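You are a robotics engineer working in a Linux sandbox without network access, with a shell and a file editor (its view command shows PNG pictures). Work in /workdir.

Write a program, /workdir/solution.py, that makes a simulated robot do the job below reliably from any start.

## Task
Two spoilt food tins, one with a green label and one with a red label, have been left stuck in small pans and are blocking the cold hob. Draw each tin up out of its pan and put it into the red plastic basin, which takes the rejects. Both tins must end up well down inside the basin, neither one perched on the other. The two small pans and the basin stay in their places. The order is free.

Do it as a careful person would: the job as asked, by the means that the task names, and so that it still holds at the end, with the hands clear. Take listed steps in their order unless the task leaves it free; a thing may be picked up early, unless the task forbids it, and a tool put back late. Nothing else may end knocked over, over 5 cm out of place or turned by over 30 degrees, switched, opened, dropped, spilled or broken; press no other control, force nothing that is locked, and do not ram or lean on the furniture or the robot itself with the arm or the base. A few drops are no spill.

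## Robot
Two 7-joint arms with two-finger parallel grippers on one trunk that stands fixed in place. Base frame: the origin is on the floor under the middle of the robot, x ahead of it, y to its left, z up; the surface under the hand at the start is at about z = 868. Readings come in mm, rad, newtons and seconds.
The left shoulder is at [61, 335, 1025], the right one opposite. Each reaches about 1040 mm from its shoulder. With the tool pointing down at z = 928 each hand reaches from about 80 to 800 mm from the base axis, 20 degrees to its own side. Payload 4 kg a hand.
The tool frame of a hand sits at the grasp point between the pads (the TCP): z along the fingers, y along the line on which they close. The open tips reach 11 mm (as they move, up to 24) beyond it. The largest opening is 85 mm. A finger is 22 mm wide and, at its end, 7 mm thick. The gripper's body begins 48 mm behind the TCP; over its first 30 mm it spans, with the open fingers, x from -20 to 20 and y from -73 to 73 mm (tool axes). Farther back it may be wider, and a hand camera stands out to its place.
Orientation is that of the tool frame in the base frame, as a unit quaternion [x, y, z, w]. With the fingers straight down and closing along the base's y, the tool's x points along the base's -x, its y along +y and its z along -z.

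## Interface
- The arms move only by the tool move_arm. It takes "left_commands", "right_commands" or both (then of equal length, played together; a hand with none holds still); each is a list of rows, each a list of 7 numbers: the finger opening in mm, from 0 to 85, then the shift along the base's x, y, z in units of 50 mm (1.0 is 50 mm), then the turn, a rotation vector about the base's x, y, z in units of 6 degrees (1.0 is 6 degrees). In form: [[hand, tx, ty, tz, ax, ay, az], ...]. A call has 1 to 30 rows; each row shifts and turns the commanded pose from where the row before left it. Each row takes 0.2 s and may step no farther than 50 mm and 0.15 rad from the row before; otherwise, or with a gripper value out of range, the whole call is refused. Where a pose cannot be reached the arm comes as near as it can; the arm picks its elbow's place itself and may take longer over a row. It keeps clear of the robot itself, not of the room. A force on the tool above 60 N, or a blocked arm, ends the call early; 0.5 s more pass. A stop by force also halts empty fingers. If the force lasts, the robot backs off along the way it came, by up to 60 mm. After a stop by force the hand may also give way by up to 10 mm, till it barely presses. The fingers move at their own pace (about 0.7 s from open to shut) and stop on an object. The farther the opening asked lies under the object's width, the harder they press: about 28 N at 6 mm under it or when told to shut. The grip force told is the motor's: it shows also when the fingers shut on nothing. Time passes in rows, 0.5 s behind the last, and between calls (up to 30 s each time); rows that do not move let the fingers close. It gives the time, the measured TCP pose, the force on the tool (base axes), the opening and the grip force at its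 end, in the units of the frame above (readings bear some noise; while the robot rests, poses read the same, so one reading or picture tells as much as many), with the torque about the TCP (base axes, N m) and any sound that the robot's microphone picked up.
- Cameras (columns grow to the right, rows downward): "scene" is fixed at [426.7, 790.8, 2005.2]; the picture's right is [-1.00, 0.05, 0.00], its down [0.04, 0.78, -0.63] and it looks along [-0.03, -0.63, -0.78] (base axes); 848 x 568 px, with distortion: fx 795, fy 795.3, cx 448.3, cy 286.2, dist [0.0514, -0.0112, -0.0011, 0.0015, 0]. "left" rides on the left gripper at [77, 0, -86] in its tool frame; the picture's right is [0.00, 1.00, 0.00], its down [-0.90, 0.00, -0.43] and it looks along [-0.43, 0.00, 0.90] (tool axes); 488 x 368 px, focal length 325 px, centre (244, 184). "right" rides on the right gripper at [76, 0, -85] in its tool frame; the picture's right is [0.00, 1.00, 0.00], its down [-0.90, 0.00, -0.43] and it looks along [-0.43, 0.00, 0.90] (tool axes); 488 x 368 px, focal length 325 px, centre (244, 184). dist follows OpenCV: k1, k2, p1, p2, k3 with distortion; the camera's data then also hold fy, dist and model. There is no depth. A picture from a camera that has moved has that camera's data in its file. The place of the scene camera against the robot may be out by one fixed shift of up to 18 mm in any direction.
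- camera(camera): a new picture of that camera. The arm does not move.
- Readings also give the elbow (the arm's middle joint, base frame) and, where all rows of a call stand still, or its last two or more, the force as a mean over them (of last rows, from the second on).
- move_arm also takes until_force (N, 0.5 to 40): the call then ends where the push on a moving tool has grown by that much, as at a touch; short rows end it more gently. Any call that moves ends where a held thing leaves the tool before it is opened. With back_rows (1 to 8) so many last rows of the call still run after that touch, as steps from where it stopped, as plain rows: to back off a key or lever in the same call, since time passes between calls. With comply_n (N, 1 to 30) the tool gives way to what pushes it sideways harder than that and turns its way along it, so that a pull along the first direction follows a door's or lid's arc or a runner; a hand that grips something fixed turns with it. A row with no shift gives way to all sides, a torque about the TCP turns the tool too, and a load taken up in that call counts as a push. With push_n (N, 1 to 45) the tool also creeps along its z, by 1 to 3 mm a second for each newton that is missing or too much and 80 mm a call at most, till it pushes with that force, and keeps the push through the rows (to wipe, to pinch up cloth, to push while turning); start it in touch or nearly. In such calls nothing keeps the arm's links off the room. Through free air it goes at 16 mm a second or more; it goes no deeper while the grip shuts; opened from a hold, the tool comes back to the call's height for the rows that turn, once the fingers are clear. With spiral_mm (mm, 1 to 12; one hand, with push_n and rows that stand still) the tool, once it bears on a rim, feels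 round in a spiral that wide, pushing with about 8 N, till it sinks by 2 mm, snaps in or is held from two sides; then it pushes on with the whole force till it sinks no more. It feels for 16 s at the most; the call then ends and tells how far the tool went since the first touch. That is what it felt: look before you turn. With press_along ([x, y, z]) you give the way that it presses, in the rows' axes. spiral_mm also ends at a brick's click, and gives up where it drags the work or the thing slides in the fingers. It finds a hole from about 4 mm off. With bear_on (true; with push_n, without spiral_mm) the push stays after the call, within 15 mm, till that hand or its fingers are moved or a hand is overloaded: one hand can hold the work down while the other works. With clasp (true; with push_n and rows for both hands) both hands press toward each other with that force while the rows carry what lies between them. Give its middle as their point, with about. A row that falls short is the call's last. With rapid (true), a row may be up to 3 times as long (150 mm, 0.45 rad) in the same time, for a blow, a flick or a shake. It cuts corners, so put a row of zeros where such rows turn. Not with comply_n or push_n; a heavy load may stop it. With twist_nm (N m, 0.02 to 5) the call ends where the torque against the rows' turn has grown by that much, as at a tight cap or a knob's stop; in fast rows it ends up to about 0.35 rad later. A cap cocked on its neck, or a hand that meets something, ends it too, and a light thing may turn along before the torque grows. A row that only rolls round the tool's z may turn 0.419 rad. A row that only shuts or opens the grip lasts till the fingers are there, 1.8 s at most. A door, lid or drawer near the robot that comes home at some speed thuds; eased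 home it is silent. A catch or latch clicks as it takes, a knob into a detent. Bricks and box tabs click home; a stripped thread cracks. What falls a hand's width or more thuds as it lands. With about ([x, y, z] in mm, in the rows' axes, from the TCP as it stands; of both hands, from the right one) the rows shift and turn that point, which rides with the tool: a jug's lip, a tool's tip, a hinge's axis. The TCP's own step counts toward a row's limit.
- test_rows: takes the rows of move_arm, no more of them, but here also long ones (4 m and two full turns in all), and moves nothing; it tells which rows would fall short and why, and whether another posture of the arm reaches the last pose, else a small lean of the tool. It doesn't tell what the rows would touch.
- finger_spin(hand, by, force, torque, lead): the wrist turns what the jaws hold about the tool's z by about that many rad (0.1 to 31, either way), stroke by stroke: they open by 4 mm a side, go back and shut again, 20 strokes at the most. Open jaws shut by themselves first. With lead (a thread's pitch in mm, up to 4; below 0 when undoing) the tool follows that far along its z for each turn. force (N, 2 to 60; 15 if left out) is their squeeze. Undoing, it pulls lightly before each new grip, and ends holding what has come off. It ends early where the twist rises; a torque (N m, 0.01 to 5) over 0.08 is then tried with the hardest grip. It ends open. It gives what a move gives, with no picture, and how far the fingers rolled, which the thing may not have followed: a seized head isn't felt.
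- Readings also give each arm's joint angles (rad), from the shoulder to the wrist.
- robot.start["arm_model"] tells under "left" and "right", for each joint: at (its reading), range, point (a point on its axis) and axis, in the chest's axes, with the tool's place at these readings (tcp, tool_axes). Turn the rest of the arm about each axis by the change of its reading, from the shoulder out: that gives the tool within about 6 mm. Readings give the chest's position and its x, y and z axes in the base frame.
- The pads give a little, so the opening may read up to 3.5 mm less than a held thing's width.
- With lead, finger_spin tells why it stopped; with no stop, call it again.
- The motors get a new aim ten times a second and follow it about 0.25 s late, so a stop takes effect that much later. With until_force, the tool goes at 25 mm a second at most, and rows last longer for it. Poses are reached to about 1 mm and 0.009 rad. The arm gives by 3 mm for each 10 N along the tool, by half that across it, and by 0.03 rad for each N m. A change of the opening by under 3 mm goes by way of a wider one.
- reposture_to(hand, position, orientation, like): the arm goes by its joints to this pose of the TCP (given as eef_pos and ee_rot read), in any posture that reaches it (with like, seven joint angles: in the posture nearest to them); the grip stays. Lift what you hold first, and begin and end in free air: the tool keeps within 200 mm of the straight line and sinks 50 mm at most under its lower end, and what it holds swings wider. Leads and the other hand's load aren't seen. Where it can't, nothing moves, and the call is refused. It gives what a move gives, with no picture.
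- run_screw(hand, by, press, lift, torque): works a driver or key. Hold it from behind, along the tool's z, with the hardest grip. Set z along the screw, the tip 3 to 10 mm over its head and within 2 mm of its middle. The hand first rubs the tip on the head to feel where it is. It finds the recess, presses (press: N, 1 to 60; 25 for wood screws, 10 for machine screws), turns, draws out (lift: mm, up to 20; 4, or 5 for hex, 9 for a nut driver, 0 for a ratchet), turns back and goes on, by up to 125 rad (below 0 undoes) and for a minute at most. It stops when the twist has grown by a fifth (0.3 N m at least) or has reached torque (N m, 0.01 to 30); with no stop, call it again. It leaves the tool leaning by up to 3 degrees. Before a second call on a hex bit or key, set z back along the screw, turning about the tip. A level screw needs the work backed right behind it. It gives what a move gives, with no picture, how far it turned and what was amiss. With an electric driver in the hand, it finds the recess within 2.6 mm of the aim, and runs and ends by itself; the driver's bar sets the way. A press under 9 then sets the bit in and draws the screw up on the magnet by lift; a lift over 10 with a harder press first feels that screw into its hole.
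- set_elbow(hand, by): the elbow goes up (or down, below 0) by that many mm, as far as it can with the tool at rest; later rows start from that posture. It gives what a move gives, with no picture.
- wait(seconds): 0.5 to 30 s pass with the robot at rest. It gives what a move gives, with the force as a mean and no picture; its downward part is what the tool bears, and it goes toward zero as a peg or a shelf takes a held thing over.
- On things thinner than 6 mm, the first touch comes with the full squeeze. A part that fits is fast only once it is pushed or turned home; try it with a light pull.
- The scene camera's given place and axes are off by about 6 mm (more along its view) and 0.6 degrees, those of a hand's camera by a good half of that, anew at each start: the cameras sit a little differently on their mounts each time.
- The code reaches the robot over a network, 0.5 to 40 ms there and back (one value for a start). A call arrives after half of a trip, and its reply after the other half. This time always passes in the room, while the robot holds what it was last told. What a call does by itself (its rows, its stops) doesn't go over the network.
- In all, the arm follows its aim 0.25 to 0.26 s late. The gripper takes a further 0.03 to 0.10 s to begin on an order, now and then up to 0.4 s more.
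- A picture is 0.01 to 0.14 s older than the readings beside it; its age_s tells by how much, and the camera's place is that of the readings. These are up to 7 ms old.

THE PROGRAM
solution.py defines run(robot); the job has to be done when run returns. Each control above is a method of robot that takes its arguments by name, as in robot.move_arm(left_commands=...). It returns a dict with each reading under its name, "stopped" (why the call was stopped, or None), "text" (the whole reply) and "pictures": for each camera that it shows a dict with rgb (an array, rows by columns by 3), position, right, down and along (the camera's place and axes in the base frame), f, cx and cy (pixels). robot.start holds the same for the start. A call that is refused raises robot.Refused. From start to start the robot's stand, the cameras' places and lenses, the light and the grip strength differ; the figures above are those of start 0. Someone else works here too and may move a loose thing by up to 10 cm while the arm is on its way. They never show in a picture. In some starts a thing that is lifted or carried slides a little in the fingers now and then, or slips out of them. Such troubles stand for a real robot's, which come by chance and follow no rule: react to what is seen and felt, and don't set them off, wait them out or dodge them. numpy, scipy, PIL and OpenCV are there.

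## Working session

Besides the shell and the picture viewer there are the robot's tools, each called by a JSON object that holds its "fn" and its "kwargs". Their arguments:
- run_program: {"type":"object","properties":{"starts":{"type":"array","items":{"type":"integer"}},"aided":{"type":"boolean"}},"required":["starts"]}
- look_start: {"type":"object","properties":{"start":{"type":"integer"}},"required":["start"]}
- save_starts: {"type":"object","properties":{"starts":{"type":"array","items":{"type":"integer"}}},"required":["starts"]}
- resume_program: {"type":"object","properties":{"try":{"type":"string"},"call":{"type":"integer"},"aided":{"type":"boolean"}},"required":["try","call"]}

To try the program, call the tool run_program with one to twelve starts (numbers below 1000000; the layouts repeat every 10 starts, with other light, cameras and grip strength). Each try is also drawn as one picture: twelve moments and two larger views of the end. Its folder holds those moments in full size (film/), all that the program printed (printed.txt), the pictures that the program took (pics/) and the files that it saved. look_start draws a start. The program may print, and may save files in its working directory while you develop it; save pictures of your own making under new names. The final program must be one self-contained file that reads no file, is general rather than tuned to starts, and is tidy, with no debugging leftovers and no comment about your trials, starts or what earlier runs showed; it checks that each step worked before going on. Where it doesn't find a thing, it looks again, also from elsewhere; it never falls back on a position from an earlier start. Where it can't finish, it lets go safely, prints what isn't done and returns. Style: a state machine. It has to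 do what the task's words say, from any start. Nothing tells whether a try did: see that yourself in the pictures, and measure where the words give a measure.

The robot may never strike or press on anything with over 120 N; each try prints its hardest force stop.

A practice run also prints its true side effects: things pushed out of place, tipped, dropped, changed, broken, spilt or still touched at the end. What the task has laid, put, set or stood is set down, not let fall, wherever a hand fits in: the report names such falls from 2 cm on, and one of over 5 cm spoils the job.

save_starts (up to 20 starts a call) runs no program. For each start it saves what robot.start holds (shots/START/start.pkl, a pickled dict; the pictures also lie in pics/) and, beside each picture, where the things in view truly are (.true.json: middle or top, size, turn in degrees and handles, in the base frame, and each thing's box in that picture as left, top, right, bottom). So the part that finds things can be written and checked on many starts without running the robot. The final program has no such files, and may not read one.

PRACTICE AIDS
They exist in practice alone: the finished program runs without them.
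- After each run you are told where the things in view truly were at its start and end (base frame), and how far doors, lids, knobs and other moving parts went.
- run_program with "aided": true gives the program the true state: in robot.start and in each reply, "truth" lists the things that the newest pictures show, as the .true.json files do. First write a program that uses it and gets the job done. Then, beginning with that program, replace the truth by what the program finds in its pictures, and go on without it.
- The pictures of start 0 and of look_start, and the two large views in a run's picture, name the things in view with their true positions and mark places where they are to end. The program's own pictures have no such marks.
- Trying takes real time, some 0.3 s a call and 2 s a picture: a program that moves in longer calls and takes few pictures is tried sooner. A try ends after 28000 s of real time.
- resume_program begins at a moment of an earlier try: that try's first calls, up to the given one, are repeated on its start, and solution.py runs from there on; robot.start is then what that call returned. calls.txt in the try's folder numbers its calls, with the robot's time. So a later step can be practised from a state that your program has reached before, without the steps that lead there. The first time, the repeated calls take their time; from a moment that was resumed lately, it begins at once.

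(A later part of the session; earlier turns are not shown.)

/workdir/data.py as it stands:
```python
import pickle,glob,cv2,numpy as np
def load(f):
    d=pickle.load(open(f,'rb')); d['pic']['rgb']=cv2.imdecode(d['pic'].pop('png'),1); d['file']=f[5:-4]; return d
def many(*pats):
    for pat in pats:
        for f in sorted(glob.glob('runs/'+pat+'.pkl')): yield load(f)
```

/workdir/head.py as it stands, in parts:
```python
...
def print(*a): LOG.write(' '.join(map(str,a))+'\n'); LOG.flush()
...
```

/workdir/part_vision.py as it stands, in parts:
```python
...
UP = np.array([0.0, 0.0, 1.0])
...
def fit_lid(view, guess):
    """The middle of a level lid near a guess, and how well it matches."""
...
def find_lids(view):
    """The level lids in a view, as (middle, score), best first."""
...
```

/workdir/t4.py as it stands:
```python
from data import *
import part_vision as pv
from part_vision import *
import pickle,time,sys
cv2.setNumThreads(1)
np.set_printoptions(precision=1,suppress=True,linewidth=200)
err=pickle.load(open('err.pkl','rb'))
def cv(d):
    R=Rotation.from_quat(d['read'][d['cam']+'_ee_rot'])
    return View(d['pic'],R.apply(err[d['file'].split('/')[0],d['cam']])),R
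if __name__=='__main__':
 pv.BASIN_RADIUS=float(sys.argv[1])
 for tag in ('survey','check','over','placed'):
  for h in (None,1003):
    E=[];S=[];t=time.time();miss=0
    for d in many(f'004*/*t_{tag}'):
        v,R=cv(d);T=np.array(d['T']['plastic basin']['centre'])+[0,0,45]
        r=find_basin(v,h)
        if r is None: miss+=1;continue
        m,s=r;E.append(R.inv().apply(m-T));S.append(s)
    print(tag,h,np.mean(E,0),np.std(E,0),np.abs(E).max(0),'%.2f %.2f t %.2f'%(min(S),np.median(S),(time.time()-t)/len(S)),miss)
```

View /workdir/start0/pics/000_scene.png

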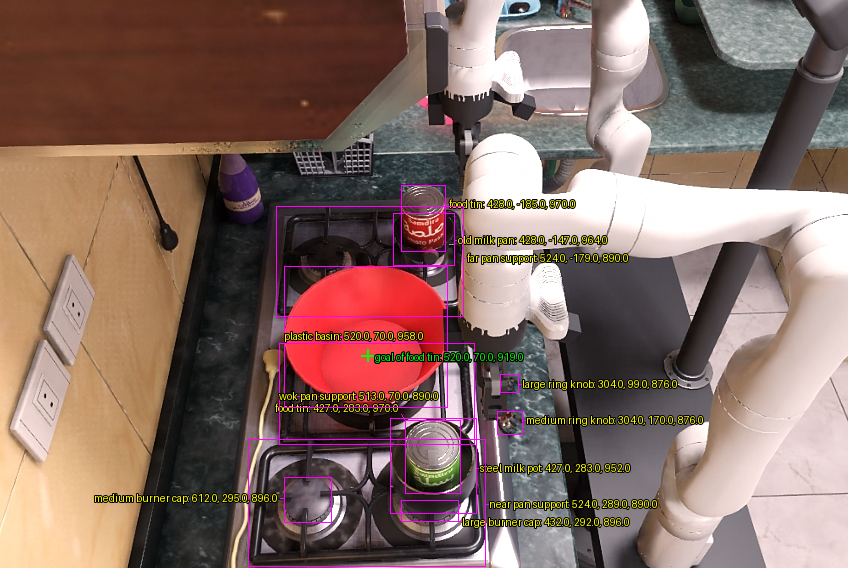

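View /workdir/v/b.png

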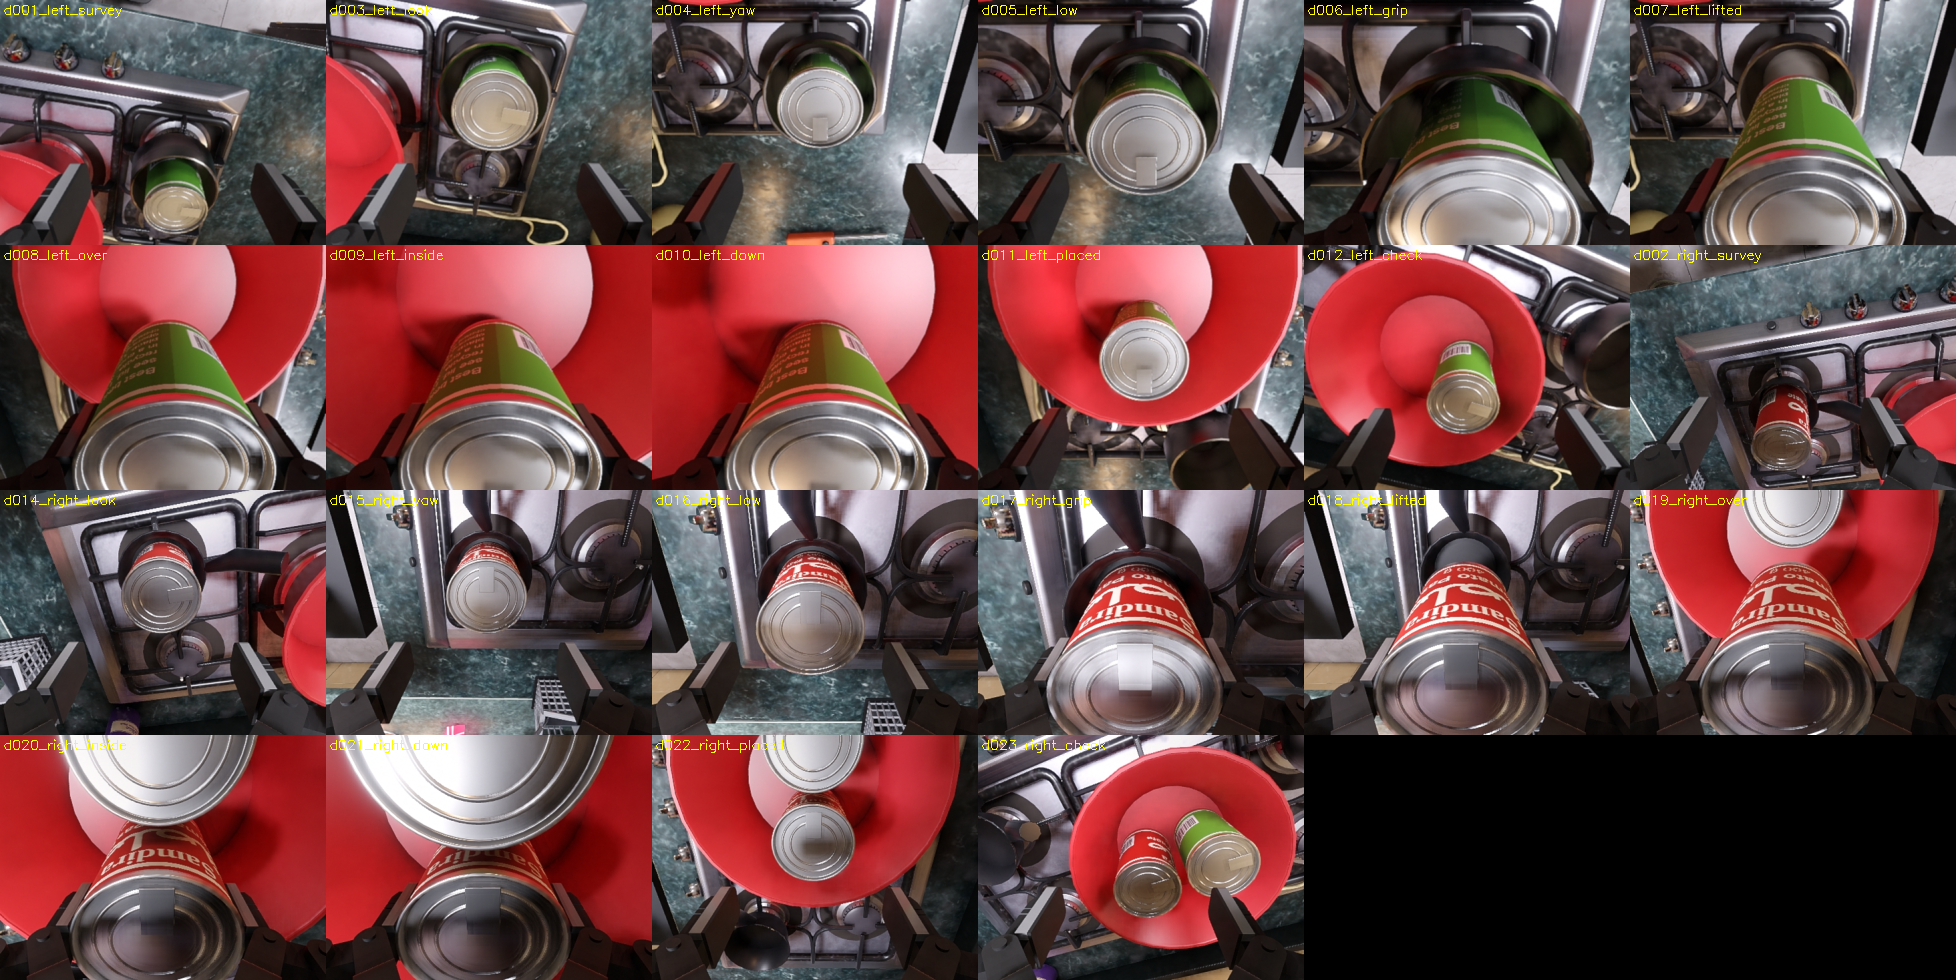

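```bash
cd /workdir && cut -c1-260 runs/004_start12/log.txt | head -42; python3 - <<'E'
import pickle,json,glob
for s in range(10):
    d=pickle.load(open(f'shots/{s}/start.pkl','rb')); print(s,d['left_eef_pos'],d['right_eef_pos'])
print([k for k in d])
print(d['arm_model']['left'].keys() if isinstance(d['arm_model']['left'],dict) else d['arm_model']['left'])
print(str(d['arm_model']['left'])[:1200])
E
```

```text
      T plastic basin [520.0, 20.0, 958.0] 180.0 0 
      T old milk pan [428.0, -197.0, 964.0] 180.0 0 
      T steel milk pot [427.0, 233.0, 952.0] 180.0 0 
      T left [427.0, 233.0, 970.0] 180.0 0 [  84.   80. -220.]
      T right [428.0, -235.0, 970.0] 180.0 0 [  76. -103. -220.]
OFFSET 45
left [ 344.  153. 1130.] t 1.2 [342.5, 153.5, 1130.5] F [-1.7, 0.7, -0.1] w 85.2 0.1 [0.569, 0.045, 0.014, 1.541, 0.0, 1.555, 2.587] [] ["left joints allow a turn about the tool's z of"]
left [ 350  200 1130] t 2.1 [349.9, 200.1, 1129.5] F [0.5, 0.2, 0.1] w 85.2 0.0 [0.492, 0.007, 0.077, 1.585, -0.002, 1.552, 2.553] [] []
right [ 352. -132. 1130.] t 3.3 [352.7, -132.8, 1129.5] F [-0.6, 0.3, 0.4] w 85.3 0.0 [0.574, 0.094, -0.017, 1.492, 0.002, 1.557, 2.55] [] ["right joints allow a turn about the tool's z of"]
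right [ 350 -200 1130] t 4.5 [348.0, -199.8, 1129.9] F [-0.6, -0.2, 0.2] w 85.3 0.1 [0.475, 0.0, 0.058, 1.59, -0.002, 1.548, 2.552] [] []
right [ 330 -330 1130] t 7.0 [330.5, -329.3, 1130.4] F [0.1, -0.3, -0.5] w 85.3 0.0 [0.232, -0.113, 0.202, 1.691, 0.023, 1.56, 1.539] [] []
left [ 427.  233. 1120.] t 8.3 [427.4, 232.4, 1121.5] F [-0.4, -0.2, -0.2] w 85.2 0.1 [0.382, 0.15, 0.152, 1.452, -0.023, 1.534, 2.73] [] []
left [ 427.  233. 1120.] t 10.9 [428.4, 234.5, 1118.9] F [0.4, 0.9, -0.6] w 85.2 0.0 [0.461, 0.157, 0.262, 1.454, -0.044, 1.538, 1.367] [] []
left [ 427.  233. 1060.] t 11.9 [427.0, 233.3, 1058.9] F [-0.5, 0.0, -0.4] w 85.2 0.0 [0.456, 0.176, 0.246, 1.627, -0.047, 1.351, 1.368] [] []
left [427. 233. 998.] t 15.0 [426.9, 231.4, 998.3] F [-0.6, 0.0, 0.2] w 85.2 0.0 [0.494, 0.218, 0.291, 1.777, -0.072, 1.154, 1.391] [] []
left [427. 231. 998.] t 16.5 [426.9, 231.2, 998.7] F [0.2, -0.9, -0.1] w 73.9 21.8 [0.499, 0.218, 0.291, 1.777, -0.063, 1.154, 1.382] [] ['left_mean force', 'right_mean force']
left [ 427.  233. 1112.] t 18.7 [426.2, 234.9, 1112.8] F [0.1, -0.8, -0.3] w 0.2 16.6 [0.485, 0.154, 0.281, 1.48, -0.04, 1.517, 1.368] ['stopped in row 9 (left hand): the held thing left the tool; the comman'] ['stopped in row 9 (left hand)']
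      T steel milk pot [430.0, 234.0, 952.0] 179.0 0 
      T left [435.0, 234.0, 970.0] -178.0 0 [   9.   -1. -143.]
LOST
left [ 426.  235. 1120.] t 22.6 [426.5, 235.0, 1120.9] F [0.6, 0.4, 0.0] w 85.0 0.1 [0.483, 0.152, 0.281, 1.457, -0.04, 1.541, 1.368] [] []
left [ 435.  234. 1120.] t 25.2 [434.7, 234.0, 1118.7] F [-0.4, 0.0, -0.2] w 85.0 0.0 [0.333, 0.173, 0.108, 1.435, -0.021, 1.538, 2.737] [] []
left [ 435.  234. 1120.] t 27.9 [435.8, 233.3, 1120.4] F [-0.6, -0.4, -0.3] w 85.0 0.0 [0.431, 0.176, 0.229, 1.426, -0.04, 1.548, 1.365] [] []
left [ 435.  234. 1060.] t 29.1 [435.0, 234.2, 1060.0] F [0.6, -0.2, 0.6] w 85.0 0.1 [0.473, 0.194, 0.281, 1.6, -0.056, 1.36, 1.386] [] []
left [435. 234. 998.] t 32.2 [436.2, 234.4, 1000.7] F [0.8, 0.4, 6.0] w 86.0 0.2 [0.461, 0.227, 0.267, 1.758, -0.065, 1.15, 1.395] [] []
left [ 436.  234. 1001.] t 33.8 [436.1, 234.2, 1003.1] F [0.0, 0.8, 11.8] w 74.0 21.4 [0.461, 0.236, 0.265, 1.738, -0.063, 1.178, 1.393] [] []
left [ 435.  234. 1112.] t 36.2 [433.6, 235.3, 1106.7] F [1.2, 0.0, -4.3] w 73.5 21.6 [0.449, 0.176, 0.257, 1.471, -0.049, 1.51, 1.379] [] []
      T left [433.0, 235.0, 1071.0] -175.0 1 [ -1.  -0. -36.]
left [ 520.   65. 1112.] t 38.8 [519.3, 64.7, 1113.2] F [0.0, 0.0, -4.2] w 73.5 21.0 [0.621, 0.548, 0.218, 0.906, -0.117, 1.702, 1.122] [] []
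      T left [519.0, 65.0, 1077.0] -175.0 1 [ -0.   0. -36.]
left [ 520.   65. 1025.] t 43.5 [521.1, 65.0, 1023.9] F [0.3, -0.3, -4.9] w 73.5 21.2 [0.649, 0.553, 0.23, 1.183, -0.113, 1.415, 1.134] [] []
      T left [521.0, 65.0, 988.0] -175.0 0 [ -0.   0. -36.]
left [520.  65. 985.] t 45.8 [519.8, 64.0, 1005.9] F [-0.1, 0.1, -2.2] w 73.5 21.4 [0.644, 0.559, 0.22, 1.232, -0.119, 1.36, 1.138] ['stopped in row 8 (left hand): the force on the tool changed by as much'] ['stopped in row 8 (left hand)']
      T left [520.0, 64.0, 970.0] -175.0 0 [  0.   0. -36.]
left [ 520.   64. 1006.] t 47.4 [520.1, 63.9, 1006.0] F [-0.1, -0.8, 0.2] w 85.2 0.0 [0.641, 0.564, 0.218, 1.222, -0.122, 1.372, 1.14] [] []
left [ 520.   64. 1112.] t 48.7 [520.3, 63.1, 1111.7] F [0.2, -1.1, -0.5] w 85.2 0.0 [0.623, 0.55, 0.209, 0.906, -0.105, 1.696, 1.114] [] []
left [ 460.   50. 1130.] t 51.1 [457.7, 50.5, 1131.2] F [-0.8, 0.1, -0.2] w 85.2 0.2 [0.586, 0.428, -0.044, 1.038, 0.019, 1.677, 2.171] [] []
left [ 330  330 1130] t 54.0 [330.0, 331.2, 1130.6] F [0.5, 0.3, -0.3] w 85.2 0.1 [0.176, -0.113, 0.161, 1.691, 0.017, 1.56, 2.777] [] []
right [ 428. -235. 1120.] t 56.7 [427.9, -235.2, 1120.0] F [0.6, -0.5, 0.2] w 85.3 0.1 [0.319, 0.157, 0.084, 1.449, -0.01, 1.539, 2.737] [] []
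right [ 428. -235. 1120.] t 59.5 [427.0, -235.4, 1120.3] F [-0.5, 1.3, 0.4] w 85.3 0.1 [0.41, 0.15, 0.19, 1.457, -0.024, 1.534, 1.349] [] []
right [ 428. -235. 1060.] t 60.7 [427.8, -234.4, 1060.5] F [-0.5, -0.1, 1.1] w 85.3 0.0 [0.396, 0.171, 0.18, 1.623, -0.035, 1.347, 1.36] [] []
right [ 428. -235.  998.] t 63.8 [427.4, -234.7, 998.2] F [1.0, 0.2, -0.4] w 85.3 0.0 [0.435, 0.218, 0.23, 1.777, -0.058, 1.152, 1.386] [] []
0 [359.3, 286.9, 1190.2] [363.9, -95.9, 1190.1]
1 [321.8, 194.6, 1189.9] [366.1, -86.6, 1190.5]
2 [329.0, 182.5, 1190.1] [365.4, -89.4, 1190.1]
3 [305.3, 219.5, 1219.6] [371.9, -56.1, 1190.1]
4 [313.1, 208.8, 1239.3] [360.2, -108.8, 1190.3]
5 [340.6, 159.6, 1221.9] [357.6, -116.7, 1190.2]
6 [317.4, 202.2, 1243.8] [372.1, -55.2, 1190.2]
7 [387.0, 248.1, 1190.6] [353.9, -127.5, 1190.2]
8 [330.7, 179.5, 1220.6] [362.8, -98.9, 1190.3]
9 [348.2, 300.3, 1225.0] [374.6, -34.6, 1190.2]
['stopped', 'text', 'time_s', 'left_eef_pos', 'left_ee_rot', 'left_wrist_force', 'left_ft_torque', 'left_grip_width', 'left_grip_force', 'left_joint angles', 'left_elbow', 'right_eef_pos', 'right_ee_rot', 'right_wrist_force', 'right_ft_torque', 'right_grip_width', 'right_grip_force', 'right_joint angles', 'right_elbow', 'chest position', 'chest axes', 'pictures', 'arm_model']
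dict_keys(['at', 'range', 'point', 'axis', 'slides', 'tcp', 'tool_axes'])
{'at': [-1.25, 0.25185, -1.74865, 1.28491, 0.26145, 1.89176, 2.72202], 'range': [[-3.05433, 3.05433], [-2.19911, 2.19911], [-3.05433, 3.05433], [0.03491, 2.53073], [-3.05433, 3.05433], [-2.04204, 2.04204], [-3.05433, 3.05433]], 'point': [[60.0, 330.0, -128.4], [54.9, 331.7, 0.0], [65.4, 383.5, 203.7], [78.9, 427.8, 409.0], [256.5, 341.7, 476.3], [348.2, 300.6, 509.8], [348.2, 300.4, 342.3]], 'axis': [[0.0, 0.0, -1.0], [-0.949, 0.3153, 0.0], [0.0786, 0.2365, 0.9685], [0.4684, 0.8488, -0.2453], [0.8665, -0.387, 0.3154], [0.4078, 0.9131, 0.0], [0.0, 0.0, -1.0]], 'slides': [False, False, False, False, False, False, False], 'tcp': [348.2, 300.4, 200.3], 'tool_axes': [[-1.0, 0.0004, 0.0], [0.0004, 1.0, 0.0], [0.0, 0.0, -1.0]]}
```

```bash
cd /workdir && cat > t7.py <<'E'
from t4 import *
# half-visible neighbour lid in the over / placed pictures
for tag in ('over','placed'):
  for d in many(f'004*/*right_{tag}'):
    v,R=cv(d);T=np.array(d['T']['left']['centre'])+54*UP
    t=time.time();L=find_lids(v);t=time.time()-t
    m,s=fit_lid(v,T+[1.5,-1.5,2])
    print(d['file'][4:],'local',m-T,'%.2f'%s,'| global',[(np.round(l[0]-T).tolist(),round(l[1],2)) for l in L if l[1]>.5],'%.1fs'%t)
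E
OMP_NUM_THREADS=1 python3 t7.py
```

```text
start10/d019_right_over local [-0.2 -1.2 -4.4] 1.12 | global [([-0.0, -1.0, -4.0], 1.14), ([131.0, -154.0, 3.0], 0.54)] 1.3s
start11/d019_right_over local [ 1.1 -2.2 -3.6] 1.21 | global [([1.0, -2.0, -4.0], 1.21), ([-129.0, -150.0, 6.0], 0.54)] 1.1s
start12/d033_right_over local [-0.  -1.7 -4.7] 1.15 | global [([-0.0, -2.0, -5.0], 1.15)] 1.1s
start13/d019_right_over local [-0.7 -1.3 -1.9] 1.19 | global [([-1.0, -1.0, -2.0], 1.19), ([127.0, -150.0, 8.0], 0.57), ([153.0, -191.0, -34.0], 0.5)] 1.2s
start14/d019_right_over local [-0.4 -1.4 -1. ] 1.72 | global [([-0.0, -1.0, -1.0], 1.72), ([122.0, -136.0, 9.0], 0.56), ([1.0, -90.0, -15.0], 0.54), ([-131.0, -141.0, 5.0], 0.5)] 1.2s
start15/d019_right_over local [ 0.9 -0.8 -0.5] 1.42 | global [([1.0, -1.0, -1.0], 1.42), ([109.0, -123.0, 17.0], 0.51), ([154.0, -177.0, -34.0], 0.51)] 1.1s
start16/d026_right_over local [-0.5 -2.5 -0.8] 1.48 | global [([-0.0, -2.0, -1.0], 1.47), ([14.0, -105.0, -49.0], 0.52), ([108.0, -123.0, 18.0], 0.51)] 1.2s
start7/d019_right_over local [ 0.5 -0.5 -2.3] 1.29 | global [([1.0, -0.0, -2.0], 1.29), ([128.0, -146.0, 7.0], 0.56)] 1.4s
start8/d019_right_over local [-0.3 -1.6 -3.8] 1.20 | global [([-0.0, -2.0, -4.0], 1.2), ([128.0, -150.0, 4.0], 0.57), ([1.0, -104.0, -33.0], 0.52)] 1.3s
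start9/d019_right_over local [-0.4 -1.3 -1.6] 1.22 | global [([-0.0, -1.0, -2.0], 1.22), ([-0.0, -94.0, -17.0], 0.53)] 1.2s
start10/d022_right_placed local [ 0.3 -0.8 -3.2] 1.18 | global [([1.0, -90.0, 0.0], 1.8), ([0.0, -1.0, -3.0], 1.18), ([62.0, -206.0, -34.0], 0.71)] 1.4s
start11/d022_right_placed local [ 0.4 -2.4 -4. ] 1.15 | global [([-2.0, -92.0, 0.0], 1.82), ([0.0, -2.0, -4.0], 1.15), ([60.0, -207.0, -36.0], 0.74), ([28.0, -266.0, -49.0], 0.56)] 1.2s
start12/d036_right_placed local [-0.  -1.4 -4.2] 1.21 | global [([1.0, -90.0, -0.0], 1.8), ([-0.0, -1.0, -4.0], 1.21), ([62.0, -205.0, -38.0], 0.69)] 1.1s
start13/d022_right_placed local [-0.5 -1.  -1. ] 1.18 | global [([-0.0, -90.0, 0.0], 1.72), ([-0.0, -1.0, -1.0], 1.18), ([62.0, -207.0, -36.0], 0.69)] 1.1s
start14/d022_right_placed local [-0.1 -1.4 -1.5] 1.77 | global [([-0.0, -1.0, -2.0], 1.77), ([-1.0, -76.0, -0.0], 1.73), ([60.0, -194.0, -35.0], 0.72)] 1.0s
start15/d022_right_placed local [ 0.8 -1.2 -1.9] 1.43 | global [([2.0, -81.0, -1.0], 1.88), ([1.0, -1.0, -2.0], 1.43), ([63.0, -199.0, -35.0], 0.7)] 1.1s
start16/d029_right_placed local [-0.3 -2.1 -1.4] 1.47 | global [([0.0, -79.0, -0.0], 1.84), ([-0.0, -2.0, -1.0], 1.48), ([61.0, -200.0, -35.0], 0.71), ([30.0, -270.0, -57.0], 0.56)] 1.2s
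start7/d022_right_placed local [ 0.5 -0.5 -1.7] 1.30 | global [([1.0, -83.0, -1.0], 1.84), ([0.0, -0.0, -2.0], 1.3), ([62.0, -202.0, -37.0], 0.79)] 1.3s
start8/d022_right_placed local [-0.2 -1.1 -1.6] 1.21 | global [([1.0, -90.0, -1.0], 1.8), ([-0.0, -1.0, -2.0], 1.21), ([62.0, -207.0, -38.0], 0.63), ([51.0, -157.0, 9.0], 0.61)] 1.1s
start9/d022_right_placed local [-0.  -1.4 -5.9] 1.22 | global [([-2.0, -87.0, -3.0], 1.73), ([-0.0, -1.0, -6.0], 1.22), ([60.0, -205.0, -43.0], 0.65)] 1.6s
```

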